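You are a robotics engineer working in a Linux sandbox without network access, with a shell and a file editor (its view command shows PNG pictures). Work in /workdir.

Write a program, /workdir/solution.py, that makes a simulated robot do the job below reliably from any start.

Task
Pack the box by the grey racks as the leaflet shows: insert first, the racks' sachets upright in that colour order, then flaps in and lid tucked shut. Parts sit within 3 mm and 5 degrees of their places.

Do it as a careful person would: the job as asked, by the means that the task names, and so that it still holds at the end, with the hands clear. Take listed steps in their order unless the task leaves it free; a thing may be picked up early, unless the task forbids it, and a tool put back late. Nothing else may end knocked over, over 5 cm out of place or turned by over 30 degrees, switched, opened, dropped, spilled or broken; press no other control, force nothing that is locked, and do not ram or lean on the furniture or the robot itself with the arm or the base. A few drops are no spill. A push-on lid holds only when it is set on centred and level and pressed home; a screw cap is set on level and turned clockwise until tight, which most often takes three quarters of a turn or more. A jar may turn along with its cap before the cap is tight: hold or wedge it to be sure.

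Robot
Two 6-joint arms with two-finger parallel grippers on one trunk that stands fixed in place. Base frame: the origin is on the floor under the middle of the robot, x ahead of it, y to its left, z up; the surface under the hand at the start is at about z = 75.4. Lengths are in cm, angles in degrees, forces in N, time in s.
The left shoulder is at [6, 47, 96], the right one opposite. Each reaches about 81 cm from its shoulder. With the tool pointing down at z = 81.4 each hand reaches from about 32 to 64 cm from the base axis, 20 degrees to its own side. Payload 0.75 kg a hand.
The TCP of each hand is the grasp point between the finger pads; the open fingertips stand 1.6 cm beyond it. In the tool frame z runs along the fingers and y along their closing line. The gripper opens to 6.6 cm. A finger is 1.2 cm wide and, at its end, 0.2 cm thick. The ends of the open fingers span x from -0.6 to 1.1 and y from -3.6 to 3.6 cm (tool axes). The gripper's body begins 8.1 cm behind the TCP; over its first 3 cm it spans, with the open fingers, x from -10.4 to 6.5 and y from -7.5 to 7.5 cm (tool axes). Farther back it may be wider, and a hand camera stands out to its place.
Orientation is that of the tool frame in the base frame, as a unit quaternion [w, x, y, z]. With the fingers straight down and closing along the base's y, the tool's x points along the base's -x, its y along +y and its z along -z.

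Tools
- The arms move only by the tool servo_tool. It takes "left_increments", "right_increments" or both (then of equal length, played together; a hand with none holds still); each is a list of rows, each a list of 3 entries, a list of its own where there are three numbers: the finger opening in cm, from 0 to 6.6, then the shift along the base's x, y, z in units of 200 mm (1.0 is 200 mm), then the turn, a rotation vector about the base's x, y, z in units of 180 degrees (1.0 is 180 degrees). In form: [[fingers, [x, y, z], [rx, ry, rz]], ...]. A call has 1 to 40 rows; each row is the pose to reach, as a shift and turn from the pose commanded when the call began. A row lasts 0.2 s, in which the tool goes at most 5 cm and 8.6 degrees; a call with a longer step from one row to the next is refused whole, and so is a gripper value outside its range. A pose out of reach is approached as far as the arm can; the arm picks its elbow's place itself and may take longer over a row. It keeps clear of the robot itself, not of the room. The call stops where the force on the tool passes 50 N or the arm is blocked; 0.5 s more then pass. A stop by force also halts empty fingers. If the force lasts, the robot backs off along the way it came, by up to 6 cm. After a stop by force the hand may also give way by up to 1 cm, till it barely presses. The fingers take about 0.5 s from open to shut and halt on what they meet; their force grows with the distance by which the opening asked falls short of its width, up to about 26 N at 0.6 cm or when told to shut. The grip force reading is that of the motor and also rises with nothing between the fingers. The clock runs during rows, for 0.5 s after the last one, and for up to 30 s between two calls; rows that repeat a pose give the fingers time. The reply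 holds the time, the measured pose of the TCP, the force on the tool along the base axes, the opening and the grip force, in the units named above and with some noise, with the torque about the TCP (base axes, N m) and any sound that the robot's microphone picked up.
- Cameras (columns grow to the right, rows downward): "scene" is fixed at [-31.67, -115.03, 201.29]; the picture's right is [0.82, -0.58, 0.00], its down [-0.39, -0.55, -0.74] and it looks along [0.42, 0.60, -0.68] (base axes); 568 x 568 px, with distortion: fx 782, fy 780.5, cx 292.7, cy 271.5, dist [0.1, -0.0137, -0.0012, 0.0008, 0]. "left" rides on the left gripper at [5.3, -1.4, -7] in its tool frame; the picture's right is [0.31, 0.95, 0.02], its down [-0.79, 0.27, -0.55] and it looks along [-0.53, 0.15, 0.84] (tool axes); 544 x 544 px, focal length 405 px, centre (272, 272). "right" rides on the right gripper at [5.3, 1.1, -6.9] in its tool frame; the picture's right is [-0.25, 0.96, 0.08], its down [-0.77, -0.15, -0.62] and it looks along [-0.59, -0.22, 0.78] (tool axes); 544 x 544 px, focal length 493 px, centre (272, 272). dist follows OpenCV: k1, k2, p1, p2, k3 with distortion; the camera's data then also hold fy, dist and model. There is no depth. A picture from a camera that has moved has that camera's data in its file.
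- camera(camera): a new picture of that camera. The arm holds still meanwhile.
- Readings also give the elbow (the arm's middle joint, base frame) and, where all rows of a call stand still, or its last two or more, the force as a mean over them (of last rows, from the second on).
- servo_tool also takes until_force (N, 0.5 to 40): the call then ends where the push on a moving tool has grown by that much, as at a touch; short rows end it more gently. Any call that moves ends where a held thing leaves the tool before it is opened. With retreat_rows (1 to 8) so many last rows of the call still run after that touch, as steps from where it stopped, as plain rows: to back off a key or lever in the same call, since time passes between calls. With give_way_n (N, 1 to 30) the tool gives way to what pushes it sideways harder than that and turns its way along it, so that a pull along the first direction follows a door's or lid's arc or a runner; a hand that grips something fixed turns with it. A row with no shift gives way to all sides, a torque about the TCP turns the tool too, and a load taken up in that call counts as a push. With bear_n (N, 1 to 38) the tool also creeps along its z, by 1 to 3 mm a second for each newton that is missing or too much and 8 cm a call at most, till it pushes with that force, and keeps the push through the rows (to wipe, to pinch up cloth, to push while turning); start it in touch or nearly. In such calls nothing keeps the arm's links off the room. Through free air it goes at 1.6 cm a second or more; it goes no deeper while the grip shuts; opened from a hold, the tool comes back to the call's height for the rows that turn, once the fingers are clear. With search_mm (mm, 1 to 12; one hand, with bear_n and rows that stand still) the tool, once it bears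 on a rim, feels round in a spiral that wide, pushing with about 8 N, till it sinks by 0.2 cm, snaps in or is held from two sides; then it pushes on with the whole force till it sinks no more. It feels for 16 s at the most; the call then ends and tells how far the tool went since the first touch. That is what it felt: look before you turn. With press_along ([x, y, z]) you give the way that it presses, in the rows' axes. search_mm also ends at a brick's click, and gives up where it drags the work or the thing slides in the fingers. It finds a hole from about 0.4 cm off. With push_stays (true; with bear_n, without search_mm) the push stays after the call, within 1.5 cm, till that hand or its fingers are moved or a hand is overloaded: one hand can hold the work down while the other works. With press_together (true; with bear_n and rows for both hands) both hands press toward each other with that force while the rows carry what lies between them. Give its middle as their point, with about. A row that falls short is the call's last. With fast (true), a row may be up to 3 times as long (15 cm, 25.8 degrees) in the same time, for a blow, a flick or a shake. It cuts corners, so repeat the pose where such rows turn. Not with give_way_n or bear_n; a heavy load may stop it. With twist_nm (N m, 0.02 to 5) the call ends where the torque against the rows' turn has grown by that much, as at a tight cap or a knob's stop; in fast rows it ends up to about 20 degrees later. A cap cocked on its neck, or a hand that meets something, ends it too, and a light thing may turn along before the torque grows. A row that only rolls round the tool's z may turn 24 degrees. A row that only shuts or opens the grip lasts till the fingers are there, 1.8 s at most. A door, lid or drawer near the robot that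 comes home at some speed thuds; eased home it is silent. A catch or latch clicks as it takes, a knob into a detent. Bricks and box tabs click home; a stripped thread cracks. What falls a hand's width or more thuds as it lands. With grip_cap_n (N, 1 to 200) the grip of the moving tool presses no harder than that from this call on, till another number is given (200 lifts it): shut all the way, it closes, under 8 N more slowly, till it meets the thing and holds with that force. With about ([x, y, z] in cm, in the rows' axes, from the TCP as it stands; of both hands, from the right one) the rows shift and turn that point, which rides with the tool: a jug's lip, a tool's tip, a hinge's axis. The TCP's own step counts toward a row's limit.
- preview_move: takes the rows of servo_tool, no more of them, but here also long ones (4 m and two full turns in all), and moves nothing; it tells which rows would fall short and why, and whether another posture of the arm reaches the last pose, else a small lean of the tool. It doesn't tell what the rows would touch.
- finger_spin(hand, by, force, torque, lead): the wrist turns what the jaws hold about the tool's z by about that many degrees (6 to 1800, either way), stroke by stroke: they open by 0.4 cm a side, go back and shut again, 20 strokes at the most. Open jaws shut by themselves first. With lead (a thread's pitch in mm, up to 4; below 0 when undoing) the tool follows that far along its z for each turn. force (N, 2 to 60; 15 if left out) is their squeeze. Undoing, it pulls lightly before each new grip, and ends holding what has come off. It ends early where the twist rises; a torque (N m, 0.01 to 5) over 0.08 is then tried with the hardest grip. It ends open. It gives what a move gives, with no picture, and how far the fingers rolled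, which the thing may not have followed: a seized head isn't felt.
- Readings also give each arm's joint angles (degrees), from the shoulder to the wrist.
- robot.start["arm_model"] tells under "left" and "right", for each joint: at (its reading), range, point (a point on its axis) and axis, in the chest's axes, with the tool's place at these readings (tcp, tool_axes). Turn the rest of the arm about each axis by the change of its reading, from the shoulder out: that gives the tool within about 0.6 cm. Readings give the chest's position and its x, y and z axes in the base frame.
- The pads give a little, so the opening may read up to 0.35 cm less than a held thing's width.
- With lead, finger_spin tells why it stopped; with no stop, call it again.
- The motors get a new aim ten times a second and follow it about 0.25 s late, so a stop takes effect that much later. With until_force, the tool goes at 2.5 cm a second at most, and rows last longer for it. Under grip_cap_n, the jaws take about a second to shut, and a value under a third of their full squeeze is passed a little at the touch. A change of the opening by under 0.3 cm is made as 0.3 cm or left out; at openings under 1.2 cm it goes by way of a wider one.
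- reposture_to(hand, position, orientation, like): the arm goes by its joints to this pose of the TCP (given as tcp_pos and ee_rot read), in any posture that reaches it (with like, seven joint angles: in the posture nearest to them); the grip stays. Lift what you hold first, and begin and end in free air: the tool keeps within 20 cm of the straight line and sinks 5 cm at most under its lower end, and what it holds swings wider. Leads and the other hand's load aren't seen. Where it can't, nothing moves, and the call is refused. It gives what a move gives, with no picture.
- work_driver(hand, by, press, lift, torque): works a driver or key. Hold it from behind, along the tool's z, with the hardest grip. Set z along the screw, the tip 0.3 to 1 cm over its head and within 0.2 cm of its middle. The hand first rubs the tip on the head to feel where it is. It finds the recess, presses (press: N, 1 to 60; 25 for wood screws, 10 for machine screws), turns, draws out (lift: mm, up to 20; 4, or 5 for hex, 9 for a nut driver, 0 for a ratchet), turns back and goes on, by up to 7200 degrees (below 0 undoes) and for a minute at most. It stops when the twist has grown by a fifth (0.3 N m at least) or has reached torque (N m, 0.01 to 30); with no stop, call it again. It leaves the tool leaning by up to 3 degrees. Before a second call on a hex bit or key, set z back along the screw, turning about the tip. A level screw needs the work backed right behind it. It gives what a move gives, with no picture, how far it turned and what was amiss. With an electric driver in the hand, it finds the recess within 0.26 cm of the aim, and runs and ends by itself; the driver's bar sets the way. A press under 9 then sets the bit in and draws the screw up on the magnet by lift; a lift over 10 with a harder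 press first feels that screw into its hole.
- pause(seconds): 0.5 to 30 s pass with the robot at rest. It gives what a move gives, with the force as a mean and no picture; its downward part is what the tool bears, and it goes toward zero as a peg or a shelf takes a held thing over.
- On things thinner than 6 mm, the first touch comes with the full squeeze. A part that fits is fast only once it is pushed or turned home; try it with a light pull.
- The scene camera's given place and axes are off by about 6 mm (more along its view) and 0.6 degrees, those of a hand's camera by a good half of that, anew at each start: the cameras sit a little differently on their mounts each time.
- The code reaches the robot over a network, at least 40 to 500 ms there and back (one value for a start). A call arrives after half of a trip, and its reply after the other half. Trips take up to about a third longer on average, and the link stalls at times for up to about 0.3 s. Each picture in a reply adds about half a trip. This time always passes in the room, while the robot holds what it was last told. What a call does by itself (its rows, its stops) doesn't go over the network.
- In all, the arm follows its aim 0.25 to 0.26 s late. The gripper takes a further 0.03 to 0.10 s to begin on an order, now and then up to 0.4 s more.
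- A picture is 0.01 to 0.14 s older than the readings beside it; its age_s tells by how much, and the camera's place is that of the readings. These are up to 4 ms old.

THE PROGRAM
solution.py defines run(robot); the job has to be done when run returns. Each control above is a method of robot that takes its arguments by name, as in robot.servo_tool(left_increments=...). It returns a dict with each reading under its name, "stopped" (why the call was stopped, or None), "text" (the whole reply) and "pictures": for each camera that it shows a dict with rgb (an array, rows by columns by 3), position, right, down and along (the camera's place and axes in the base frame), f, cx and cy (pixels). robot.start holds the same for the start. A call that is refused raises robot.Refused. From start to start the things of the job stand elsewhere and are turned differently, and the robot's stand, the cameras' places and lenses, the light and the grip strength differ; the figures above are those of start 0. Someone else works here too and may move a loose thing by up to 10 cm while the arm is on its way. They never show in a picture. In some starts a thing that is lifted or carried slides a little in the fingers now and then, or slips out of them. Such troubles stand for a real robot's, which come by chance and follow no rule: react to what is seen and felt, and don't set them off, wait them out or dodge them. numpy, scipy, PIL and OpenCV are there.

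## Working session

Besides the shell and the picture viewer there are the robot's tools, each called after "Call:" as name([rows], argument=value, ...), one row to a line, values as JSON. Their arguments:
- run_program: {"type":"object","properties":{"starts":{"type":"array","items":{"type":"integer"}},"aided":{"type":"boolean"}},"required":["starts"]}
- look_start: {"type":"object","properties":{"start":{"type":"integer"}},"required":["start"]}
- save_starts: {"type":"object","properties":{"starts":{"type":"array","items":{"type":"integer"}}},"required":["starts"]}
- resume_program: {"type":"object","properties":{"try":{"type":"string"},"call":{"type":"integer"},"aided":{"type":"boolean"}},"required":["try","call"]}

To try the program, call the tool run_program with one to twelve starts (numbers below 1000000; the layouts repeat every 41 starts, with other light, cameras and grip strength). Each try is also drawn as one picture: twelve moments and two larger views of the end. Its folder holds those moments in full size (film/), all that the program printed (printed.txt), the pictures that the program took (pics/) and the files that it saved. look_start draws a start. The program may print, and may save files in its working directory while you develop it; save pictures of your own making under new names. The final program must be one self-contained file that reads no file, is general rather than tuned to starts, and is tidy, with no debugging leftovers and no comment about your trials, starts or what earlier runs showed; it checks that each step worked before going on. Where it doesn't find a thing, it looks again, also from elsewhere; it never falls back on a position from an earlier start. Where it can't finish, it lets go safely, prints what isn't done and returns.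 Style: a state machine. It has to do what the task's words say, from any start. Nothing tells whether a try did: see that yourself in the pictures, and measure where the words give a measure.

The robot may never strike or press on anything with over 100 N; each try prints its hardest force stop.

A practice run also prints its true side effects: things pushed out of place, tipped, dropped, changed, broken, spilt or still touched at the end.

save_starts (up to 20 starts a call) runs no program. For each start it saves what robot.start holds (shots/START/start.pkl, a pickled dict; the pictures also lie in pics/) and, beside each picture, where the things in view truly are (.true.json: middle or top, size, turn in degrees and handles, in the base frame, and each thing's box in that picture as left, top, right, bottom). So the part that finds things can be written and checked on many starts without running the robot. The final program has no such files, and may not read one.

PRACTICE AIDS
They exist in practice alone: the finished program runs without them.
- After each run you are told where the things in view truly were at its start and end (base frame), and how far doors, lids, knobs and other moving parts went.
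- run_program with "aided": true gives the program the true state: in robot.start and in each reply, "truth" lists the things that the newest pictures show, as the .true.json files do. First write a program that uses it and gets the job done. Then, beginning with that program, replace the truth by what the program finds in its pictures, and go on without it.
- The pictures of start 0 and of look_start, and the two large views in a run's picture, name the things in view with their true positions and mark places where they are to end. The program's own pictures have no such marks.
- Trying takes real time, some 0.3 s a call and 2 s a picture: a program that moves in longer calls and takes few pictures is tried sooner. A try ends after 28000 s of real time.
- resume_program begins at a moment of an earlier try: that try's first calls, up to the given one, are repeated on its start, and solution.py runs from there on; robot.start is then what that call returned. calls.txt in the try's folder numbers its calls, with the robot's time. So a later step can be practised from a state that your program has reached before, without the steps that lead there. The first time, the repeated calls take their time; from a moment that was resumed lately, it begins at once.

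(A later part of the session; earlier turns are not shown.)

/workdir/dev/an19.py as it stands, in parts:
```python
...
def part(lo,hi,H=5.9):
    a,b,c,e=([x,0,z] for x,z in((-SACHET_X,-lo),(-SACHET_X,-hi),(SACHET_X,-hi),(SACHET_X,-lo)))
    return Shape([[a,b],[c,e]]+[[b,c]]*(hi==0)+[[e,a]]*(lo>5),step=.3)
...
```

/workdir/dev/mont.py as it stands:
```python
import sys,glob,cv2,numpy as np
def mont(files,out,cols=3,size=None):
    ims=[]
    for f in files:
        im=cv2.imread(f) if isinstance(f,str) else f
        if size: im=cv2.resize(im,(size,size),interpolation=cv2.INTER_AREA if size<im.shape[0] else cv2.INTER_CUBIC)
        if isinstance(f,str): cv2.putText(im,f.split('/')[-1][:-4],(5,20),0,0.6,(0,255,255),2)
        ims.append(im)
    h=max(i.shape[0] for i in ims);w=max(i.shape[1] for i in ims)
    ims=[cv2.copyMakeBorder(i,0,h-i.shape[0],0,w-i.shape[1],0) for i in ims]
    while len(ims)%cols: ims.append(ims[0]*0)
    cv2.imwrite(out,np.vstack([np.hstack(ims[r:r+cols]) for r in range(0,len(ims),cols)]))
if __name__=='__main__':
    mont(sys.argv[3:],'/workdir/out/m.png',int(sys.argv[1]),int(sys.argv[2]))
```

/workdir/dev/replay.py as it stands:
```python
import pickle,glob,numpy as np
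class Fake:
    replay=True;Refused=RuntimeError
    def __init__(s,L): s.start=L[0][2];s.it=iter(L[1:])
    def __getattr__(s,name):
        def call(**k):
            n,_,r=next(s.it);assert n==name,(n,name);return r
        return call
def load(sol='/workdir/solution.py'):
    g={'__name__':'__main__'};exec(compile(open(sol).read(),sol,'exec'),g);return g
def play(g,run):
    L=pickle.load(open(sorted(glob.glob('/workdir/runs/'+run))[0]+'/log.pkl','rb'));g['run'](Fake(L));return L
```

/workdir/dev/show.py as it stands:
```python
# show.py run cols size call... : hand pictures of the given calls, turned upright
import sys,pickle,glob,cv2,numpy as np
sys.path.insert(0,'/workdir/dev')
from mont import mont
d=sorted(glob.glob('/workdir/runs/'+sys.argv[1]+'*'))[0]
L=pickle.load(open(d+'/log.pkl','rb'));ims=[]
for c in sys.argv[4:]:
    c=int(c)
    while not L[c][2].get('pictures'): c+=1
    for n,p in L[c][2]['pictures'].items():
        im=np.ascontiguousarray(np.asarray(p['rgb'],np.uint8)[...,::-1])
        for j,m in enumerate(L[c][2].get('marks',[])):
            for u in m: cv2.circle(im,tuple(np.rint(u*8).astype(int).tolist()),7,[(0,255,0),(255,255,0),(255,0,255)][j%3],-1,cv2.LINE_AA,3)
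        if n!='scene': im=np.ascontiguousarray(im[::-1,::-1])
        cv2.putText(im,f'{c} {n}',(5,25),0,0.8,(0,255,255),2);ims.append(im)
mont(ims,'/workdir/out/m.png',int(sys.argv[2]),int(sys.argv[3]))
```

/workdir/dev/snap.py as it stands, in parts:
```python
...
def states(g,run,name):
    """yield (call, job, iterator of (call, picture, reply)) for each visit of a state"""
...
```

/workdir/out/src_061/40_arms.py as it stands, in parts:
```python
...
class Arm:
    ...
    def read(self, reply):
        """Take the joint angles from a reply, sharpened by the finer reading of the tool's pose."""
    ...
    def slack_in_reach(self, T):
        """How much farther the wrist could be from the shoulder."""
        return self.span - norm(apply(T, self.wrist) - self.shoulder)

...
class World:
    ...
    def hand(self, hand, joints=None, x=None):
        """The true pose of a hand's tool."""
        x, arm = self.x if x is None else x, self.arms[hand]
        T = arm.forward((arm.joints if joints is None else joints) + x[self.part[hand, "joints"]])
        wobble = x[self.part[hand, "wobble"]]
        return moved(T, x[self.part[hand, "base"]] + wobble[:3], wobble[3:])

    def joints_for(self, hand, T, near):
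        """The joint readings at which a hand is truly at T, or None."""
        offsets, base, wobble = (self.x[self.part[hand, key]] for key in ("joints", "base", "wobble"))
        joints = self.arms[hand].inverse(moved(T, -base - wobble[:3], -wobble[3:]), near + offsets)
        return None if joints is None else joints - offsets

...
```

```bash
cd /workdir; cat > dev/ev.py <<'EOF'
import sys,glob,pickle,re,numpy as np
np.set_printoptions(precision=2,suppress=True,linewidth=220,sign=' ',floatmode='fixed')
for d in sorted(glob.glob('/workdir/runs/'+sys.argv[1]+'*')):
    L=pickle.load(open(d+'/log.pkl','rb'));N=open(d+'/notes.txt').read()
    cs=[int(c) for c in re.findall(r'\[(\d+) \d+s\] +SACHETS',N)]
    print(d[-3:])
    for c in cs[:5]+cs[5:][-1:]:
        r=next((r['truth'] for _,_,r in L[:c+1][::-1] if r.get('truth') and sum(t['name'].endswith('sachet') for t in r['truth'])==10 and any(t['name']=='variety box' for t in r['truth'])))
        b=next(t for t in r if t['name']=='variety box');k=b['size'][0]/14;ss=[t for t in r if t['name'].endswith('sachet')]
        ins=next((t for t in r if t['name'].endswith('insert')),b)
        a=np.radians(b['yaw']+90);R=np.array([[np.cos(a),-np.sin(a),0],[np.sin(a),np.cos(a),0],[0,0,1]])
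        P=(np.array([t['centre'] for t in ss])-b['centre'])@R;o=np.argsort(-P[:,1]);P=P[o];P[:,1]-=(4.5-np.arange(10))*1.268*k
        f=lambda v:' '.join('%3d'%round(x*100) for x in v)
        print('  ',c,'x',f(P[:,0]),'| y',f(P[:,1]),'| ins',f(((np.array(ins['centre'])-b['centre'])@R)[:2]),'| tilt',' '.join(str(ss[i].get('tilt')) for i in o))
EOF
python3 dev/ev.py 061_start21; python3 dev/ev.py 061_start22[0-4]; python3 - <<'EOF'
import pickle
L=pickle.load(open('/workdir/runs/061_start220/log.pkl','rb'))
print([t for t in L[-1][2]['truth'] if 'orange' in t['name']])
EOF
```

```text
217
   396 x   2  -2   9  11   2  -2   4   4  -9   1 | y -23 -26   8  -8   2  -2  -8  -2  -2   1 | ins  -3  -9 | tilt None None None None None None None None None None
   408 x  11   0  14  14   6   1   4  -1  -3  -5 | y -23 -13   8  -8  11   8   1  -2   4  10 | ins   0   0 | tilt None None None None None None None None None None
   429 x  11   0  14  14   6   1  14  12   6   4 | y -23 -13   8  -8  11   8  -3   4   0   6 | ins   9  -4 | tilt None None None None None None None None None None
   471 x  15   7  16  12  10  10   4  12   4  12 | y -28 -21  11 -10   5   6  -1  -6   1  -4 | ins  16 -11 | tilt None None None None None None None None None None
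   497 x  14  14  16  22  19   5  17  20  12  20 | y -26 -20   9 -12   9  12   0  -8   4   5 | ins  17 -10 | tilt None None None None None None None None None None
   505 x  14  14  16  28  19  14  17  26  12  20 | y -26 -20   9  -3   9   7   0   1   4   5 | ins  17 -10 | tilt None None None None None None None None None None
218
   462 x  16   6   9 -10  16 -21   9 -10   3   1 | y  23   7  19   7  19  16  15   3  11  13 | ins  13   5 | tilt None None None None None None None None None None
   474 x  16  -3  13 -15  16 -17   9 -10   7   6 | y  23  12  28  21  19  25  15   3  20  22 | ins   4   9 | tilt None None None None None None None None None None
   504 x  15   1  19  -3  23 -15  18  -1  14  12 | y  28  13  24  15  21  23  23   0  25  26 | ins  12  16 | tilt None None None None None None None None None None
219
   389 x  10 -12  -4   3  11   9 -13   5 -17 -19 | y   7  13  18   2   7   2  18  22  28  33 | ins   0  10 | tilt None None None None None None None None None None
   401 x   0 -10 -10   0  10  10 -10  10 -10 -10 | y   8   3  18   3  -2   2  17  22  27  32 | ins   0  10 | tilt None None None None None None None None None None
   422 x  10 -12  -4   3   1   9 -13   5 -17  -9 | y   7   3  18   2   7   2  18  22  28  33 | ins   0  20 | tilt None None None None None None None None None None
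   448 x -21 -25 -19 -24 -29 -23 -26 -30 -25 -29 | y -21 -16   8 -17 -21 -17   8  13  18  13 | ins  10   0 | tilt None None None None None None None None None None
   456 x -20 -22 -24 -27 -29 -21 -23 -25 -27 -29 | y -12  -7   8  -7 -12  -7   8  23  28  23 | ins  20  10 | tilt None None None None None None None None None None
   496 x -27 -27 -28 -26 -24 -23 -24 -24 -13 -22 | y -23 -18   6  -9 -14 -20   5   9  15   8 | ins  20   2 | tilt None None None None None None None None None None
220
   422 x  -4   5 -11  -8   4   4 -15  -3  -3  -6 | y -22 -17 -23  -5 -22 -13   3 -14  -5  -6 | ins  -3  -9 | tilt None None None None None None None None None None
   434 x  -4   5 -11  -8   4   4 -15  -6  -3  -6 | y -22 -17 -23  -5 -22 -13   3 -24  -5  -6 | ins  -3  -9 | tilt None None None None None None None None None None
   455 x  -7  -2 -10  -1   2   2 -21  -9  -9 -13 | y -24 -19 -19  -5 -31 -13   3 -27  -9   0 | ins  -4  -9 | tilt None None None None None None None None None None
   485 x  -2  -1 -13  -8   3   8  -9   2   7  -1 | y -29 -24 -24 -10 -31 -17  -4 -25 -11  -2 | ins   5 -13 | tilt None None None None None None None None None None
   493 x  -2  -1  -4  -4   3  12  -9   2   7  -1 | y -29 -24 -28  -1 -31  -8  -4 -25 -11  -2 | ins   5 -13 | tilt None None None None None None None None None None
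221
   399 x   0  -4 -12  20 -10   7  -8   2 -13   4 | y   7 -19  -1 -20  -4  -6  -6   5   4   2 | ins  -4  -9 | tilt None None None None None None None None None None
   411 x   0  -4 -15  20 -14   7  -8  -1 -13   4 | y   7 -19 -11 -20 -13  -6  -6  -4   4   2 | ins  -4  -9 | tilt None None None None None None None None None None
   432 x   0   3  -6  23  -9   5   1   6   2  13 | y  11 -19  -1 -20  -4  -6   0   1   6  -5 | ins   6 -13 | tilt None None None None None None None None None None
   460 x  -3  -3 -14  26  -8   4  -2  10   4  16 | y   5 -25  -6 -20  -3  -6   0  -3   3   0 | ins   5 -13 | tilt None None None None None None None None None None
   468 x   1  -3 -10  26  -8   8  -2  10   4  16 | y  14 -25   3 -20  -3   3   0  -3   3   0 | ins   5 -13 | tilt None None None None None None None None None None
222
   396 x   4   8  10  -2  13   0   2  -1  14  -3 | y  12 -13  -2   6  -2 -17  -6  -3  12  10 | ins -14  -4 | tilt None None None None None None None None None None
   408 x   0  16   7   2  14  -2  -2  -7  15  -4 | y   8 -13   3   6  -2 -17  -6  -3   6   5 | ins -14  -3 | tilt None None None None None None None None None None
   429 x   7  17  13   3  16   4   5  -2  17  -1 | y   5 -17  -6  -3  -3 -22  -3 -14  -5   3 | ins -11 -17 | tilt None None None None None None None None None None
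   455 x   7  23  18   4  12  -8  -4  -9   8  -6 | y  16 -14   2   1  -2 -12  -1  -7   8   6 | ins -14  -4 | tilt None None None None None None None None None None
   463 x   7  23  18   4  12  -8  -4 -18   8  -6 | y  16 -14   2   1  -2 -12  -1  -2   8   6 | ins -14  -4 | tilt None None None None None None None None None None
223
   409 x -20   3  -5 -13  -1   1  -7  -5  -3 -10 | y   4  -5 -13  -2 -11  -9  -8   3   5  -4 | ins  10 -10 | tilt None None None None None None None None None None
   421 x -20   3 -15 -23 -11  -9 -17 -15 -13 -20 | y   4  -5 -14   8 -11  -9  -8   3   4  -4 | ins   0 -10 | tilt None None None None None None None None None None
   442 x -10  10   0 -10   0   0 -10 -10 -10 -10 | y   4  -5 -13   8 -11   1  -8   3   5   6 | ins  10   0 | tilt None None None None None None None None None None
   476 x -11   5 -10 -14  -8  -2  -7   0  -5  -9 | y   5  -5 -23  -1 -10  -9  -8   3   5  -4 | ins  10 -10 | tilt None None None None None None None None None None
   484 x -21   5 -10 -24  -8 -12 -17 -10 -15 -19 | y   5  -5 -23  -1 -10  -9  -7   4   5  -4 | ins   0 -10 | tilt None None None None None None None None None None
224
   414 x   0  -5   2  -2  14   1  19  -5   3   8 | y -10 -20 -22 -23 -26 -26  -9  -8   1 -11 | ins -11  -9 | tilt None None None None None None None None None None
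   426 x  -9 -15   2  -1  15   1  19  -5   3   8 | y   1 -19 -22 -13 -16 -26  -9  -8   1 -11 | ins -11  -9 | tilt None None None None None None None None None None
   447 x  -9 -17  -3  -8  16  -1  17   1   6   9 | y   3 -18 -21 -12 -16 -26   1   1   9  -3 | ins -11  -9 | tilt None None None None None None None None None None
   475 x  -9  -4   3  -1  15   2  20   6   4   9 | y   1 -10 -12 -13 -16 -16   1   1  10  -1 | ins -11  -9 | tilt None None None None None None None None None None
   483 x   1  -5   2  -2  24   1  19   5   3   8 | y   0 -20 -22 -23 -27 -26  -9  -9   1 -11 | ins  -1 -10 | tilt None None None None None None None None None None
[{'name': 'orange sachet', 'centre': [43.4, -4.9, 78.9], 'corners': [[39.1, -6.4, 76.0], [39.4, -7.0, 81.8], [47.7, -3.3, 81.8], [47.4, -2.6, 76.0]], 'top_z': 81.8}, {'name': 'orange sachet', 'centre': [42.9, -3.8, 78.9], 'corners': [[38.5, -5.2, 76.0], [38.9, -6.1, 81.8], [47.3, -2.4, 81.8], [46.9, -1.5, 76.0]], 'top_z': 81.8}]
```

View /workdir/start0/pics/000_scene.png

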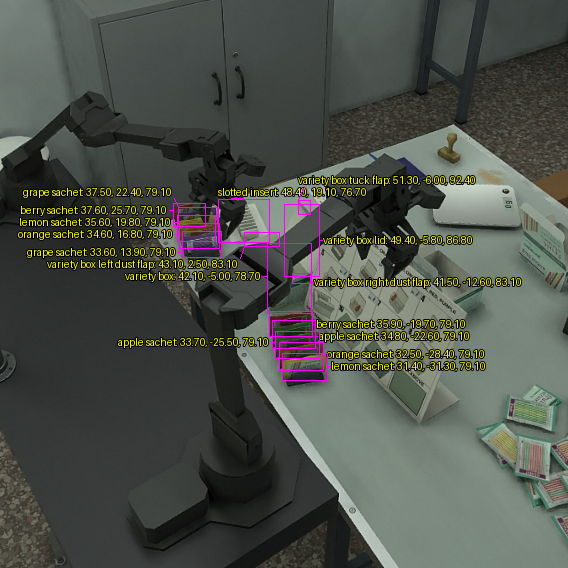

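```bash
cd /workdir; ls start0/pics; python3 - <<'EOF'
import pickle
L=pickle.load(open('/workdir/runs/061_start220/log.pkl','rb'))
seen={}
for _,_,r in L[:1]+L[-1:]:
    for t in r.get('truth',[]):
        if t['name'] not in seen: seen[t['name']]=1; print(t['name'],[k for k in t if k!='name'])
EOF
```

```text
000_left.json
000_left.png
000_right.json
000_right.png
000_scene.json
000_scene.png
variety box ['centre', 'size', 'yaw', 'tilt', 'foot_top_z']
slotted insert ['centre', 'size', 'yaw', 'tilt', 'foot_top_z']
orange sachet ['centre', 'corners', 'top_z']
lemon sachet ['centre', 'corners', 'top_z']
apple sachet ['centre', 'corners', 'top_z']
berry sachet ['centre', 'corners', 'top_z']
grape sachet ['centre', 'corners', 'top_z']
sachet rack ['centre', 'size', 'yaw', 'tilt', 'foot_top_z']
variety box left dust flap ['centre', 'handles', 'moves', 'axis', 'pivot', 'now', 'shut_open']
variety box right dust flap ['centre', 'handles', 'moves', 'axis', 'pivot', 'now', 'shut_open']
variety box tuck flap ['centre', 'handles', 'moves', 'axis', 'pivot', 'now', 'shut_open']
leaflet ['centre', 'size', 'yaw', 'tilt', 'foot_top_z']
```

```bash
cd /workdir; for s in 205 206 207 208 209 210 211 212 213 214 216; do echo -n "$s "; grep SACHETS runs/060_start$s/notes.txt | head -1 | sed 's/.*SACHETS//; s/[0-9](-\?[0-9.]* /(/g'; done;  for s in 217 218 219 220 221 222 223 224 225 227 228; do echo -n "$s "; grep SACHETS runs/061_start$s/notes.txt | head -1 | sed 's/.*SACHETS//; s/[0-9](-\?[0-9.]* /(/g'; done; grep "TRACE\|overlap\|TOP" runs/061_start220/notes.txt | cut -c1-150 | head -24
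```

```text
205  (0.06 nan) (0.13 2) (0.11 nan) (0.09 nan) (-0.04 -2) (-0.06 nan) (0.02 nan) (0.09 nan) (0.17 9) (0.15 7) ins [-0.2  -0.1   1.52]
206  (-0.05 nan) (-0.07 nan) (-0.09 nan) (-0.02 nan) (-0.04 nan) (-0.16 nan) (-0.08 nan) (-0.11 -5) (0.07 8) (-0.05 nan) ins [0.   0.1  1.52]
207  (-0.06 -2) (0.00 -1) (0.08 4) (-0.06 nan) (-0.01 5) (0.05 5) (-0.11 nan) (-0.14 -3) (0.13 8) (-0.09 nan) ins [-0.02  0.1   1.52]
208  (-0.05 0) (-0.08 -4) (0.08 3) (-0.01 nan) (-0.00 nan) (0.00 nan) (-0.05 -3) (0.03 nan) (0.24 8) (0.13 3) ins [-0.06 -0.08  1.55]
209  (0.11 5) (0.12 nan) (0.10 nan) (0.04 nan) (0.01 0) (-0.13 -7) (0.12 6) (0.10 6) (0.11 6) (0.05 nan) ins [-0.02 -0.1   1.51]
210  (0.04 nan) (-0.08 -6) (0.05 nan) (-0.11 -7) (0.01 6) (-0.10 -7) (-0.06 3) (0.12 7) (0.07 7) (0.05 8) ins [-0.04 -0.09  1.46]
211  (-0.07 -6) (-0.16 -7) (-0.17 -6) (-0.16 -8) (-0.15 -8) (-0.14 -8) (0.05 6) (0.15 8) (0.16 8) (0.05 nan) ins [-0.02  0.2   1.59]
212  (-0.13 -7) (-0.13 -7) (-0.14 -7) (-0.15 -7) (-0.05 -4) (-0.15 -8) (-0.06 -5) (-0.17 -5) (0.13 7) (0.03 nan) ins [-0.1   0.    1.57]
213  (0.03 nan) (0.01 nan) (-0.01 nan) (-0.12 -7) (-0.05 nan) (0.04 nan) (0.03 -3) (0.10 nan) (0.18 5) (0.07 nan) ins [ 0.01 -0.1   1.55]
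214  (-0.06 -3) (-0.03 nan) (-0.02 nan) (-0.02 nan) (-0.01 nan) (-0.09 -6) (-0.09 -5) (-0.06 -6) (0.13 10) (0.06 7) ins [-0.01 -0.1   1.46]
216  (-0.07 nan) (-0.11 -6) (-0.15 -4) (-0.09 nan) (-0.13 nan) (-0.17 -4) (-0.21 -4) (0.05 7) (0.11 8) (-0.03 6) ins [ 0.   -0.1   1.58]
217  (-0.13 -7) (-0.17 -7) (0.18 8) (0.01 nan) (0.11 9) (0.08 6) (0.01 nan) (0.07 nan) (0.07 8) (0.10 7) ins [-0.03 -0.09  1.61]
218  (0.18 8) (0.03 nan) (0.14 7) (0.03 4) (0.15 7) (0.11 6) (0.10 3) (-0.01 nan) (0.06 7) (0.08 9) ins [0.13 0.05 1.51]
219  (-0.03 -5) (0.03 -4) (0.08 nan) (-0.08 -7) (-0.03 -5) (-0.08 -4) (0.08 nan) (0.12 nan) (0.18 9) (0.23 9) ins [0.   0.1  1.55]
220  (-0.13 -9) (-0.07 -7) (-0.14 -5) (0.04 nan) (-0.13 -9) (-0.04 nan) (0.12 8) (-0.05 -4) (0.04 7) (0.04 7) ins [-0.03 -0.09  1.48]
221  (0.16 5) (-0.10 -5) (0.08 nan) (-0.10 -6) (0.06 4) (0.04 nan) (0.03 nan) (0.14 8) (0.14 8) (0.12 8) ins [-0.04 -0.09  1.48]
222  (0.16 6) (-0.09 -2) (0.02 nan) (0.09 nan) (0.02 nan) (-0.13 -5) (-0.02 nan) (0.00 3) (0.15 8) (0.14 8) ins [-0.14 -0.04  1.52]
223  (0.13 6) (0.05 nan) (-0.04 -5) (0.08 nan) (-0.01 nan) (0.01 4) (0.02 nan) (0.13 8) (0.14 7) (0.06 8) ins [ 0.1  -0.1   1.56]
224  (-0.01 nan) (-0.12 -7) (-0.13 -7) (-0.14 -6) (-0.17 -6) (-0.17 -7) (0.00 nan) (0.01 nan) (0.09 7) (-0.02 nan) ins [-0.11 -0.09  1.57]
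225  (-0.16 -7) (0.05 nan) (0.08 nan) (-0.11 -6) (-0.10 -8) (0.10 1) (0.02 nan) (0.03 nan) (0.15 9) (0.06 8) ins [-0.1  -0.01  1.48]
227  (0.09 nan) (-0.01 -5) (-0.09 -6) (-0.07 -5) (-0.07 -5) (-0.05 -5) (-0.05 -7) (-0.03 -6) (0.18 5) (-0.02 -6) ins [-0.1   0.01  1.52]
228  (-0.04 -5) (-0.01 -4) (-0.08 -7) (0.15 5) (0.08 nan) (0.02 nan) (-0.05 -4) (0.18 7) (0.21 9) (0.14 8) ins [-0.1   0.    1.51]
[118 188s]   overlap 0.64
[121 193s]   TRACE low ctl [-0.05 -0.54  0.22] roll 1 true [-0.01 -0.11  3.58 -4.41] prev [0 0] [44.7, -9.9, 78.9] -120.00 0
[124 197s]   TRACE test ctl [-0.05 -0.68  3.13] roll 1 true [-0.02 -0.19  3.28 -9.24] prev [0 0] [44.7, -9.4, 78.9] -121.00 0
[130 204s]   TOP 0 [-0.01 -0.48] q [0.55 0.81] true [-0.02 -0.19  3.28 -9.24] ins [ 0.08 -0.15]
[153 248s]   TRACE low ctl [ 0.06 -0.3  -0.09] roll -1 true [ 0.03 -0.05  3.28   nan] prev [ 0.03 -4.65] [44.7, -9.5, 78.9] -121.00 0
[156 252s]   TRACE test ctl [ 0.13 -0.13  3.1 ] roll -1 true [ 0.03 -0.05  3.28 -5.49] prev [0.11  nan] [44.7, -9.5, 78.9] -121.00 0
[162 259s]   TOP 1 [ 0.07 -0.14] q [0.64 0.65] true [ 0.03 -0.05  3.28 -5.49] ins [ 0.   -0.15]
[183 300s]   TRACE low ctl [ 0.04 -0.13  0.06] roll 4 true [-0.05 -0.01  3.38   nan] prev [-0.05 -5.49] [44.7, -9.5, 78.9] -121.00 0
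[186 305s]   TRACE test ctl [ 0.3 -0.3  3.2] roll 4 true [-0.14 -0.06  3.28 -5.74] prev [0.09  nan] [44.7, -9.5, 78.9] -121.00 0
[192 311s]   TOP 2 [-0.04 -0.28] q [0.69 0.62] true [-0.14 -0.06  3.28 -5.74] ins [ 0.07 -0.13]
[213 351s]   TRACE low ctl [-0.04 -0.3   0.01] roll 2 true [-0.04 -0.14  3.28 -6.41] prev [-0.06 -5.74] [44.7, -9.5, 78.9] -121.00 0
[216 356s]   TRACE test ctl [ 0.13 -0.19  2.89] roll 2 true [-0.04 -0.14  3.28 -6.83] prev [0.08  nan] [44.7, -9.5, 78.9] -121.00 0
[222 363s]   TOP 3 [-0.05 -0.3 ] q [0.59 0.76] true [-0.04 -0.14  3.28 -6.83] ins [-0.   -0.15]
[245 405s]   TRACE low ctl [ 0.08 -0.06 -0.01] roll 1 true [-0.03 -0.05  3.48   nan] prev [0.08  nan] [44.7, -9.5, 78.9] -121.00 0
[248 409s]   TRACE test ctl [ 0.27 -0.19  3.24] roll 1 true [ 0.02 -0.13  3.28 -6.83] prev [0.17 7.08] [44.7, -9.5, 78.9] -121.00 0
[254 415s]   TOP 4 [ 0.04 -0.34] q [0.46 0.63] true [ 0.02 -0.13  3.28 -6.83] ins [ 0.12 -0.14]
[275 454s]   TRACE low ctl [ 0.05 -0.32  0.05] roll 2 true [ 0.07 -0.13  3.38 -7.83] prev [-0.13 -6.83] [44.7, -9.5, 78.9] -121.00 0
[278 458s]   TRACE test ctl [ 0.02 -0.12  2.97] roll 2 true [ 0.07 -0.13  3.28 -8.16] prev [-0.05 -6.41] [44.7, -9.5, 78.9] -121.00 0
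[284 466s]   TOP 5 [ 0.06 -0.36] q [0.34 0.49] true [ 0.07 -0.13  3.28 -8.16] ins [ 0.02 -0.15]
[305 504s]   TRACE low ctl [-0.02 -0.24  0.23] roll 2 true [-0.15 -0.05  3.68   nan] prev [-0.04 -6.27] [44.7, -9.5, 78.9] -121.00 0
[308 509s]   TRACE test ctl [ 0.11 -0.46  3.25] roll 1 true [-0.19 -0.19  3.28 -6.16] prev [0.1 nan] [44.7, -9.5, 78.9] -121.00 0
[314 515s]   TOP 6 [-0.12 -0.46] q [0.31 0.65] true [-0.19 -0.19  3.28 -6.16] ins [ 0.1  -0.13]
[336 552s]   TRACE low ctl [ 0.08 -0.16 -0.1 ] roll -2 true [-0.02  0.01  3.38   nan] prev [0.04  nan] [44.7, -9.5, 78.9] -121.00 0
[339 557s]   TRACE test ctl [ 0.02 -0.36  3.07] roll -2 true [-0.14 -0.18  3.28 -6.88] prev [0.17 8.58] [44.7, -9.5, 78.9] -121.00 0
```

```bash
cd /workdir; grep -n "" runs/061_start226/notes.txt | grep -v "measure\|HANG" | tail -48 | head -36 | cut -c1-170; grep "plan" runs/061_start226/notes.txt; echo; grep -v "measure\|HANG\|TRUE" runs/061_start218/notes.txt | tail -36 | head -24 | sed 's/UNDER \[[^]]*\]/UNDER/' | cut -c1-150
```

```text
226:[247 418s]   pitch 20 width 0.24
227:[249 421s] == aim_sachet 5 right
229:[253 430s]   settle r 0 [ 0.04 -0.04 -0.19]
231:[254 430s]   held 0.54 0.83 [-0.03  0.   -0.02 -1.93  0.4  -6.19]
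234:[256 433s]   held 0.85 0.85 [ 0.05 -0.08 -0.04 -0.04 -0.31 -0.08]
236:[256 433s] == set_sachet 5 right
237:[258 437s]   settle r 0 [-0.01 -0.09  0.01]
239:[259 438s]   settle r 0 [ 0.06 -0.13 -0.  ]
240:[259 438s]   TRACE low ctl [ 0.12 -0.36  0.04] roll 5 true [ 0.05 -0.07  3.38   nan] prev [-0.01 -0.48] [40.8, -2.2, 77.6] -95.00 0
241:[259 438s] == release_sachet 5 right
242:[262 443s]   TRACE test ctl [ 0.3  -0.31  2.48] roll 4 true [ 0.06 -0.17  3.28 -7.79] prev [-0.01 -0.  ] [40.8, -2.2, 77.6] -95.00 0
243:[263 444s] == check_sachet 5 right
245:[265 446s]   ribs 0.85 227 [-0.03 -0.   -0.   -0.   -0.01 -0.13]
248:[268 450s]   ENDS [None, np.float64(-0.03862068965517243)] B [0.15 0.64]
249:[268 450s]   TOP 5 [-0.04 -0.3 ] q [0.53 0.64] true [ 0.06 -0.17  3.28 -7.79] ins [-0.02  0.02]
250:[268 450s] == place_box 5 right
251:[268 450s] == take_sachet 6 left
252:[271 457s]   sight 0.61 [ 0.22 -0.    0.   -0.   -0.    1.  ]
253:[273 460s]   sight 0.38 [ 0.   -0.08  0.    0.    0.    1.  ]
254:[276 464s]   settle l 0 [ 0.01 -0.01  0.03]
255:[277 467s]   pitch 25 width 0.24
256:[279 470s] == aim_sachet 6 left
258:[283 478s]   settle l 0 [-0.12 -0.01 -0.19]
260:[284 478s]   held 0.57 0.86 [ 0.28  0.05 -0.17 -6.93  0.48 -5.66]
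263:[286 481s]   held 0.85 0.84 [-0.07 -0.05  0.05 -0.58  0.5   0.49]
265:[286 481s] == set_sachet 6 left
266:[288 485s]   settle l 0 [-0.13  0.04 -0.15]
268:[289 487s]   settle l 0 [-0.13  0.09 -0.18]
269:[290 489s]   settle l 1 [-0.03 -0.01  0.11]
270:[290 489s]   TRACE low ctl [-0.   -0.26  0.16] roll 10 true [ 0.07 -0.11  3.48 -2.96] prev [-0.07   nan] [40.8, -2.2, 77.6] -95.00 0
271:[290 489s] == release_sachet 6 left
272:[293 494s]   TRACE test ctl [ 0.25 -0.5   3.35] roll 9 true [-0.04 -0.02  3.28   nan] prev [-0.07   nan] [40.8, -2.2, 77.6] -95.00 0
273:[293 494s] TROUBLE a place is out of the left hand's reach
274:[293 494s] == recover 6 left
275:[293 494s] TROUBLE a place is out of the left hand's reach
276:[293 494s] == recover 6 left
[37 66s]   plan right [41. -2.] -5.00

[509 836s]   settle l 0 [0.   0.07 0.14]
[510 838s]   TELL l [ 5.46 -1.74  5.77] lid 30.20 b 35.10 w 0.00 G 0.00 lean 0 [44.3, 9.2, 78.2] -57.00 0  flaps 11.00 11.00
[511 840s]   TELL r [-8.43 -1.47  9.04] lid 18.40 b 35.10 w 5.68 G 0.10 lean 6 [44.3, 9.2, 78.2] -57.00 0  flaps 6.70 6.70
[512 840s]   UNDER 0.93 [-1.05 -0.01 -2.82] near [-8.13 -2.83  8.72] angle 18.13 W 5.68
[514 844s]   settle r 0 [-0.02 -0.18  0.24]
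[515 845s]   settle r 1 [ 0.01  0.07 -0.22]
[515 845s]   TELL r [-7.1  -0.82  7.95] lid 11.90 b 35.10 w 4.48 G 0.10 lean 9 [44.3, 9.2, 78.2] -57.00 0  flaps 4.60 4.60
[516 848s]   TELL r [-5.76 -0.67  7.96] lid 17.40 b 76.70 w 4.52 G 1.70 lean 13 [44.5, 9.4, 78.2] -58.00 0  flaps 6.30 6.30
[517 849s]   TELL l [ 5.4  -1.79  5.75] lid 17.80 b 80.70 w 0.00 G 0.10 lean 0 [44.3, 9.4, 78.2] -57.00 0  flaps 6.50 6.50
[518 851s] TEXT heard: thud
[518 851s]   TELL r [-4.8  -0.66  8.3 ] lid 21.10 b 106.20 w 4.56 G 2.50 lean 8 [44.3, 9.4, 78.2] -57.00 0 thud flaps 7.60 7.60
[519 851s]   UNDER 0.92 [-1.09 -0.03 -3.15] near [-4.32 -1.85  8.01] angle 21.69 W 4.56
[521 852s]   UNDER 0.92 [-1.1  -0.   -3.24] near [-4.68 -1.84  7.67] angle 20.19 W 5.22
[522 854s]   TELL r [-4.65 -0.7   8.17] lid 21.20 b 110.20 w 4.76 G 2.60 lean 8 [44.1, 9.0, 78.2] -57.00 0  flaps 7.60 7.60
[523 854s]   UNDER 0.93 [-1.49 -0.08 -3.16] near [-4.17 -2.12  7.93] angle 21.61 W 4.76
[524 855s]   TELL r [-4.72 -0.65  8.05] lid 19.10 b 110.80 w 4.76 G 2.80 lean 8 [44.0, 8.6, 78.2] -57.00 0  flaps 6.90 6.90
[525 855s]   UNDER 0.92 [-1.77 -0.04 -2.87] near [-4.29 -2.06  7.76] angle 19.20 W 4.76
[527 856s]   UNDER 0.91 [-1.45 -0.01 -1.99] near [-4.97 -1.81  7.58] angle 16.73 W 5.20
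[528 858s] TEXT heard: thud
[529 858s]   UNDER 0.93 [-1.56 -0.02 -2.32] near [-4.79 -2.13  7.44] angle 14.68 W 4.96
[530 860s]   TELL r [-5.36 -0.88  6.89] lid 2.20 b 92.20 w 4.90 G 0.40 lean 5 [44.2, 8.7, 78.1] -56.00 0  flaps 1.60 1.60
[531 860s]   UNDER 0.93 [-1.59 -0.07 -2.11] near [-4.9  -2.18  6.53] angle 2.02 W 4.90
[531 860s] TROUBLE a place is out of the right hand's reach
[531 860s] == recover
```

```bash
cd /workdir/dev; cat snap.py; cat > an46.py <<'EOF'
exec(open('snap.py').read())
g=load();np=g['np'];np.set_printoptions(precision=2,suppress=True)
for run,h in(('061_start226','left'),('061_start218','right')):
    c,job,pics=next(iter(states(g,run,'recover')))
    a=job.rig.arms[h];T=job.world.hand(h)
    print(a.joints,a.range.T,a.slack_in_reach(T),a.slack_in_reach(a.reading),job.world.x[job.world.part[h,'joints']],job.world.x[job.world.part[h,'base']],T[:3,3])
    for z in(0,1,2,3,4,6): G=g['moved'](T,(0,0,z));print(z,a.slack_in_reach(G),job.world.joints_for(h,G,a.joints))
EOF
python3 an46.py
```

```text
import sys,io,pickle,glob,numpy as np
sys.path.insert(0,'/workdir/dev')
from replay import load
np.set_printoptions(precision=2,suppress=True,linewidth=200)
class F:
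    Refused=RuntimeError
    def __init__(s,L): s.start=L[0][2]
    def camera(s,camera): return s.reply
def states(g,run,name):
    """yield (call, job, iterator of (call, picture, reply)) for each visit of a state"""
    d=sorted(glob.glob('/workdir/runs/'+run))[0];L=pickle.load(open(d+'/log.pkl','rb'));S=pickle.load(open(d+'/snaps.pkl','rb'));ks=sorted(S)
    for c,e in zip(ks,ks[1:]+[len(L)-1]):
        if S[c][0]!=name: continue
        f=F(L);g['_REC']=g['_Rec'](f);job=g['_U'](io.BytesIO(S[c][1])).load()
        def pics():
            for i in range(c+1,e+1):
                n,k,r=L[i]
                if n=='servo_tool' and 'refused' not in r:
                    for h,a in job.rig.arms.items():
                        b=a.joints;a.read(r);job.world.hand_went(h,np.abs(a.joints-b).max())
                elif n=='camera': f.reply=r;yield i,job.scene.look(k['camera']),r
        yield c,job,pics()Traceback (most recent call last):
  File "/workdir/dev/an46.py", line 4, in <module>
    c,job,pics=next(iter(states(g,run,'recover')))
               ~~~~^^^^^^^^^^^^^^^^^^^^^^^^^^^^^^^
StopIteration
```

```bash
cd /workdir/dev; sed -i "s/'recover'/'done'/" an46.py; python3 an46.py
```

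```text
[ 63.8   65.11  27.5  -25.39  83.99  61.82] [[-175. -104.    2. -175. -105. -175.]
 [ 175.   70.  178.  175.  126.  175.]] 0.664710016138848 0.6237681121175527 [ 0.88  0.09 -0.7  -2.58 -0.26  1.04] [-0.23  0.   -0.03] [40.39 -4.42 84.49]
0 0.664710016138848 [ 63.8   65.11  27.5  -25.39  83.99  61.82]
1 0.5547861014610262 [ 63.8   64.96  25.88 -25.31  85.55  60.99]
2 0.4284385068802621 [ 63.8   65.05  23.79 -25.25  87.32  60.05]
3 0.2857704658561673 [ 63.8   65.62  20.75 -25.21  89.51  58.9 ]
4 0.12689750952382184 None
6 -0.23894230072933453 None
[ 45.72  66.64  31.    32.3   72.77 -89.8 ] [[-175. -104.    2. -175. -105. -175.]
 [ 175.   70.  178.  175.  126.  175.]] 0.8708721231661514 0.8677779836228865 [-0.48 -0.76 -0.48  5.58  1.34  1.56] [ 0.26 -0.25 -0.28] [42.49  6.03 83.52]
0 0.8708721231661514 [ 45.72  66.64  31.    32.3   72.77 -89.8 ]
1 0.8091489709842392 [ 45.72  66.07  30.23  32.07  73.83 -88.95]
2 0.7307796986345707 [ 45.72  65.6   29.24  31.85  74.99 -88.03]
3 0.635829589370914 [ 45.72  65.27  27.99  31.62  76.25 -87.05]
4 0.5243772822250747 [ 45.72  65.15  26.31  31.4   77.68 -85.94]
6 0.2523454320291947 [ 45.72  65.78  21.25  30.97  81.23 -83.25]
```

```bash
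cd /workdir; python3 - <<'EOF'
import pickle,glob,re
for d in sorted(glob.glob('runs/06[01]_*')):
    L=pickle.load(open(d+'/log.pkl','rb'));N=open(d+'/notes.txt').read()
    pr=[int(c) for c in re.findall(r'\[(\d+) \d+s\] == press_lid',N)]
    print(d[-3:],[(i,r['heard'],r['right_wrist_force'][2]) for i,(n,k,r) in enumerate(L) if 'click' in str(r.get('heard'))],'press',[(c+2,L[c+2][2]['right_wrist_force'][2]) for c in pr[:3]], 'j2max',max(max(r[h+'_joint angles'][1] for h in('left','right')) for _,_,r in L if 'left_joint angles' in r))
EOF
```

```text
205 [] press [(468, 10.1)] j2max 53.3
206 [] press [(532, 9.2)] j2max 54.6
207 [] press [(539, 11.4)] j2max 57.5
208 [] press [] j2max 57.3
209 [] press [(557, 8.5)] j2max 65.7
210 [] press [(579, 9.6)] j2max 58.2
211 [] press [(707, 9.8)] j2max 59.4
212 [] press [(472, 10.5)] j2max 55.0
213 [] press [(606, 12.4)] j2max 59.1
214 [] press [(474, 12.2)] j2max 54.2
215 [] press [] j2max 63.2
216 [] press [(500, 14.0)] j2max 56.3
217 [] press [(499, 8.0)] j2max 65.5
218 [] press [] j2max 67.7
219 [] press [(450, 10.8), (458, 11.0), (466, 10.6)] j2max 57.7
220 [] press [(487, 11.0)] j2max 61.0
221 [] press [(462, 10.0)] j2max 59.3
222 [] press [(457, 10.6)] j2max 56.3
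223 [] press [(478, 8.5)] j2max 60.8
224 [] press [(477, 9.2)] j2max 59.2
225 [] press [(465, 8.9)] j2max 57.0
226 [] press [] j2max 65.1
227 [] press [(461, 12.2)] j2max 55.1
228 [] press [(482, 10.8)] j2max 55.4
```

```bash
cd /workdir; grep "TELL\|== \|settle\|TRUE" runs/061_start219/notes.txt | awk -F'[][ ]' '$2>=405 && $2<=450' | cut -c1-150; grep "TRUE" runs/06[01]_*/notes.txt | awk '{print substr($1,15,3),$5}' | awk '{a[$1]=a[$1]" "$2} END{for(k in a) print k,a[k]}' | sort | cut -c1-150
```

```text
[406 738s]   TELL r [-2.97 -5.95  6.98] lid 115.30 b 38.00 w 0.00 G 25.90 lean -121 [32.1, -0.7, 78.5] -90.00 0 thud flaps 42.60 -0.00
[407 742s]   TELL l [-1.28  5.49  8.93] lid 74.50 b 38.00 w 6.59 G 0.20 lean 28 [32.1, -0.6, 78.5] -89.00 0  flaps 42.60 -0.00
[408 744s]   TELL l [-1.28  5.53  7.09] lid 70.70 b 38.00 w 6.59 G 0.10 lean 27 [32.1, -0.6, 78.5] -89.00 0  flaps 6.40 -0.00
[409 746s]   TELL l [-1.12  5.41  7.07] lid 60.80 b 38.00 w 5.72 G 0.10 lean 34 [32.1, -0.6, 78.5] -89.00 0 thud flaps 4.00 -0.00
[410 748s]   TELL l [-1.02  5.31  7.23] lid 52.10 b 38.00 w 4.93 G 0.10 lean 37 [32.0, -0.6, 78.5] -89.00 0  flaps 10.00 -0.00
[411 750s]   TELL l [-1.02  5.29  7.26] lid 42.50 b 37.70 w 4.14 G 1.00 lean 36 [32.0, -0.6, 78.5] -89.00 0  flaps 10.80 -0.00
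[412 752s]   TELL l [-0.82  5.25  7.2 ] lid 41.50 b 30.40 w 3.96 G 3.00 lean 37 [32.0, -0.6, 78.5] -89.00 0  flaps 7.50 -0.00
[413 759s]   TELL r [-2.13 -4.84 12.1 ] lid 32.90 b 39.00 w 0.00 G 25.70 lean -125 [32.1, -0.7, 78.5] -88.00 0  flaps -0.00 12.10
[414 762s]   TELL l [-0.94  9.27  8.56] lid 33.70 b 37.10 w 4.10 G 0.00 lean 36 [31.9, -0.5, 78.5] -89.00 0  flaps 12.40 12.40
[415 765s]   TELL l [-0.97 16.15 14.66] lid 33.70 b 37.20 w 4.10 G 0.10 lean 5 [31.9, -0.5, 78.5] -89.00 0  flaps 12.40 12.40
[416 767s]   TELL r [-1.86 -5.1   7.71] lid 4.50 b 37.20 w 0.00 G 25.80 lean -124 [31.9, -0.5, 78.5] -89.00 0  flaps 2.30 2.30
[417 769s]   TELL r [-2.05 -4.91 13.54] lid 29.00 b 37.20 w 0.00 G 24.90 lean -124 [31.9, -0.5, 78.5] -89.00 0  flaps 10.50 10.50
[417 769s] == check_lid
[422 781s]   TRUE lid 29.00 b 37.20
[422 781s] == tuck_lid
[427 797s]   settle l 0 [ 0.03 -0.01  0.14]
[428 799s]   TELL l [5.82 0.83 5.53] lid 29.10 b 37.20 w 0.00 G 19.10 lean 0 [31.1, -0.5, 78.5] -89.00 0  flaps 10.50 10.50
[429 802s]   TELL r [-7.89  1.56  8.66] lid 16.40 b 37.20 w 5.65 G 0.10 lean 6 [31.1, -0.5, 78.5] -89.00 0  flaps 6.00 6.00
[430 802s]   TRUE lid 16.40 b 37.20
[432 806s]   settle r 0 [-0.09  0.07 -0.14]
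[432 806s]   TELL r [-6.92  1.72  7.91] lid 12.40 b 37.20 w 4.79 G 0.20 lean 9 [31.1, -0.4, 78.5] -89.00 0  flaps 4.70 4.70
[433 808s]   TELL r [-5.55  1.96  8.16] lid 19.00 b 58.00 w 4.57 G 2.80 lean 13 [31.2, -0.3, 78.5] -90.00 0  flaps 6.90 6.90
[434 809s]   TELL l [5.86 0.83 5.56] lid 19.60 b 61.60 w 0.00 G 19.20 lean 0 [31.1, -0.3, 78.5] -90.00 0  flaps 7.10 7.10
[435 811s]   TELL r [-4.33  1.9   7.78] lid 15.30 b 112.00 w 4.54 G 2.40 lean 8 [31.1, -0.4, 78.5] -88.00 0 thud flaps 5.60 5.60
[436 811s]   TRUE lid 14.90 b 112.00
[438 813s]   TRUE lid 12.50 b 100.20
[439 815s]   TELL r [-4.83  1.85  7.  ] lid 5.60 b 94.40 w 5.08 G 2.10 lean 6 [31.1, -0.6, 78.5] -87.00 0  flaps 2.60 2.60
[440 815s]   TRUE lid 5.60 b 94.40
[441 817s]   TELL r [-4.91  1.91  7.38] lid -0.00 b 89.90 w 5.04 G 0.00 lean -4 [30.9, -0.7, 78.5] -87.00 0 thud flaps 0.90 0.90
[442 821s]   TELL r [-7.6   1.67 14.58] lid 4.90 b 93.90 w 5.04 G 0.10 lean 6 [30.9, -0.6, 78.5] -88.00 0  flaps 2.40 2.40
[443 825s]   TELL l [ 9.04 10.59 10.84] lid 4.90 b 93.90 w 0.00 G 19.20 lean -0 [30.9, -0.6, 78.5] -88.00 0  flaps 2.40 2.40
[443 825s] == check_lid
[448 837s]   TRUE lid 4.90 b 93.90
[448 837s] == press_lid
[450 844s]   TELL r [-4.42  1.56  7.08] lid -0.00 b 89.90 w 2.12 G 0.10 lean 0 [31.1, -0.3, 78.5] -88.00 0 thud flaps 0.90 0.90
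205  23.70 15.20 12.90 10.80 5.30 0.80 -0.00
206  26.60 13.90 13.50 11.60 11.90 8.70 4.70 2.10
207  24.90 16.10 13.80 8.00 1.50 -0.00
208  22.80 14.10 2.50 14.30 14.50 2.40 13.00 13.30 2.20 18.20 18.30 0.90 8.00 7.10 1.70 7.90 7.60 1.10 1.00
209  32.10 16.10 11.10 5.80 5.30 -0.00
210  31.20 20.10 18.00 5.40 25.00 18.70 12.80 11.70 9.50 9.70 10.90 11.00 8.40 25.10 18.10 14.80 10.20 10.20 4.80 0.40 -0.00
211  22.10 15.10 11.80 10.70 6.40 5.20 0.00
212  22.00 13.70 13.70 10.20 5.40 0.30 -0.00
213  25.40 14.20 18.10 16.90 7.50 18.30 13.00 17.50 16.70 16.70 15.20 10.30 7.10 -0.00 -0.00
214  34.20 12.90 16.70 15.40 10.20 9.40 8.20 3.00 -0.00
216  27.30 13.20 14.80 11.80 4.90 2.00 -0.00
217  29.70 17.80 24.90 24.60 23.00 17.20 4.00 0.50 27.40 18.10 24.40 22.20 7.40 -0.00 -0.00
218  29.80 18.30 21.10 20.00 21.20 18.70 16.20 14.90 2.10
219  29.00 16.40 14.90 12.50 5.60 4.90 5.10 5.10 5.00 5.00 4.80 5.00
220  28.20 26.00 14.00 12.60 12.50 12.20 8.30 -0.00 -0.00
221  31.40 17.40 13.70 13.10 11.70 6.50 -0.00 -0.00
222  27.70 16.20 9.40 9.00 5.90 -0.00 -0.00
223  29.60 17.70 15.90 14.80 10.20 9.50 8.90 8.60 -0.00 -0.00
224  25.60 14.50 11.40 10.00 9.70 7.90 -0.00 -0.00
225  33.80 18.70 16.70 11.20 8.30 -0.00 -0.00
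227  23.00 15.20 10.30 9.70 8.00 -0.00 -0.00
228  28.20 15.50 17.90 15.10 12.80 11.70 10.20 10.20 10.20 10.10 10.10 10.10 10.10 3.60 -0.00 -0.00 -0.00
```

```bash
cd /workdir; cat > dev/ev2.py <<'EOF'
import sys,glob,pickle,re,numpy as np
d=glob.glob('/workdir/runs/'+sys.argv[1])[0]
L=pickle.load(open(d+'/log.pkl','rb'))
for c in range(int(sys.argv[2]),int(sys.argv[3])):
    r=L[c][2].get('truth') or []
    b=next((t for t in r if t['name']=='variety box'),None);ss=[t for t in r if t['name'].endswith('sachet')]
    if not b or len(ss)<10: continue
    k=b['size'][0]/14;ins=next((t for t in r if t['name'].endswith('insert')),b)
    a=np.radians(b['yaw']+90);R=np.array([[np.cos(a),-np.sin(a),0],[np.sin(a),np.cos(a),0],[0,0,1]])
    P=(np.array([t['centre'] for t in ss])-b['centre'])@R;o=np.argsort(-P[:,1]);P=P[o];P[:,1]-=(4.5-np.arange(10))*1.268*k
    f=lambda v:' '.join('%3d'%round(x*100) for x in v)
    print(c,'x',f(P[:,0]),'| y',f(P[:,1]),'| ins',f(((np.array(ins['centre'])-b['centre'])@R)),b['centre'],b['yaw'],b['tilt'],max(t['top_z'] for t in ss),L[c][2].get('heard') or '')
EOF
python3 dev/ev2.py 061_start219 427 452
```

```text
427 x  10 -12  -4   3   1   9 -13   5 -17  -9 | y   7   3  18   2   7   2  18  22  28  33 | ins   0  20 -170 [31.9, -0.5, 78.5] -89.0 0 81.5 
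428 x   0 -12 -14  -7   1   9 -13   5 -17  -9 | y  -2   3  18   3  -3   2  18  22  28  23 | ins   0  10 -170 [31.1, -0.5, 78.5] -89.0 0 81.5 
429 x   0 -12 -14  -7   1   9 -13   5 -17  -9 | y  -2   3  18   3  -3   2  18  22  28  23 | ins   0  10 -170 [31.1, -0.5, 78.5] -89.0 0 81.5 
430 x   0 -12 -14  -7   1   9 -13   5 -17  -9 | y  -2   3  18   3  -3   2  18  22  28  23 | ins   0  10 -170 [31.1, -0.5, 78.5] -89.0 0 81.5 
431 x  10 -12  -4   3  11   9  -3  15 -17  -9 | y  -3   3  18   2  -3   2  18  22  28  23 | ins   0  10 -170 [31.0, -0.5, 78.5] -89.0 0 81.5 
432 x   0 -12 -14  -7   1  -1 -13   5 -17  -9 | y  -2  -7   8  -7 -13  -7   8  12  18  23 | ins   0  10 -170 [31.1, -0.4, 78.5] -89.0 0 81.5 
433 x  10 -10 -10   0  10  10 -10  10 -10 -10 | y  -2   3  18   3  -2   2   7  12  27  22 | ins   0  10 -170 [31.2, -0.3, 78.5] -90.0 0 81.5 
434 x  10 -10 -10   0  10  10   0  10 -10   0 | y  -2   3  18   3  -2   2  17  22  27  22 | ins   0  10 -170 [31.1, -0.3, 78.5] -90.0 0 81.5 
435 x   0 -15  -8  -4   2  -2 -16   0 -25 -19 | y  -2   3  18  -7  -3   3   8  12  18  23 | ins   0  10 -170 [31.1, -0.4, 78.5] -88.0 0 81.5 thud
436 x   0 -15  -8  -4   2  -2 -16   0 -25 -19 | y  -2   3  18  -7  -3   3   8  12  18  23 | ins   0  10 -170 [31.1, -0.4, 78.5] -88.0 0 81.5 
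437 x   0 -15  -8  -3   2   8 -16   0 -24 -19 | y  -2   3  18   3  -3   2  18  22  28  23 | ins   0  10 -170 [31.1, -0.5, 78.5] -88.0 0 81.5 
438 x   0 -15  -8  -3   2   8 -16   0 -24 -19 | y  -2   3  18   3  -3   2  18  22  28  23 | ins   0  10 -170 [31.1, -0.5, 78.5] -88.0 0 81.5 
439 x  -1 -17 -13 -11   3   6  -9   4 -21 -18 | y -12  -6   9  -7 -13  -8   8  12  28  23 | ins  11   9 -170 [31.1, -0.6, 78.5] -87.0 0 81.5 
440 x  -1 -17 -13 -11  -7  -4 -19  -6 -21 -29 | y -12  -6   9  -7 -12  -7   8  12  28  13 | ins  11   9 -170 [31.1, -0.6, 78.5] -87.0 0 81.5 
441 x -11 -17 -13 -31 -27 -24 -29 -25 -20 -28 | y -11  -6   9  -6 -11  -6   9  23  48  23 | ins  11   9 -170 [30.9, -0.7, 78.5] -87.0 0 81.5 thud
442 x -21 -25 -19 -24 -29 -23 -26 -30 -25 -29 | y -21 -16   8 -17 -21 -17   8  13  18  13 | ins  10   0 -170 [30.9, -0.6, 78.5] -88.0 0 81.5 
443 x -21 -25 -19 -24 -29 -23 -26 -30 -25 -29 | y -21 -16   8 -17 -21 -17   8  13  18  13 | ins  10   0 -170 [30.9, -0.6, 78.5] -88.0 0 81.5 
444 x -21 -25 -19 -24 -29 -23 -26 -30 -25 -29 | y -21 -16   8 -17 -21 -17   8  13  18  13 | ins  10   0 -170 [30.9, -0.6, 78.5] -88.0 0 81.5 
445 x -21 -25 -19 -24 -29 -23 -26 -30 -25 -29 | y -21 -16   8 -17 -21 -17   8  13  18  13 | ins  10   0 -170 [30.9, -0.6, 78.5] -88.0 0 81.5 
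446 x -21 -25 -19 -24 -29 -23 -26 -30 -25 -29 | y -21 -16   8 -17 -21 -17   8  13  18  13 | ins  10   0 -170 [30.9, -0.6, 78.5] -88.0 0 81.5 
447 x -21 -25 -19 -24 -29 -23 -26 -30 -25 -29 | y -21 -16   8 -17 -21 -17   8  13  18  13 | ins  10   0 -170 [30.9, -0.6, 78.5] -88.0 0 81.5 
448 x -21 -25 -19 -24 -29 -23 -26 -30 -25 -29 | y -21 -16   8 -17 -21 -17   8  13  18  13 | ins  10   0 -170 [30.9, -0.6, 78.5] -88.0 0 81.5 
449 x -21 -25 -19 -24 -29 -23 -26 -30 -25 -29 | y -21 -16   8 -17 -21 -17   8  13  18  13 | ins  10   0 -170 [30.9, -0.6, 78.5] -88.0 0 81.5 
450 x -21 -25 -19 -24 -29 -33 -26 -30 -24 -29 | y -21 -16   8 -17 -21 -16   8  23  38  13 | ins  10   0 -170 [31.1, -0.3, 78.5] -88.0 0 81.5 thud
451 x -30 -33 -24 -27 -29 -31 -23 -25 -27 -30 | y -12 -17   8  -7 -12  -7   8  13  28  13 | ins  10   0 -170 [31.1, -0.3, 78.5] -89.0 0 81.5 
```

```bash
cd /workdir; python3 dev/show.py 061_start219 2 500 446 448 >/dev/null; echo ok
```

```text
ok
```

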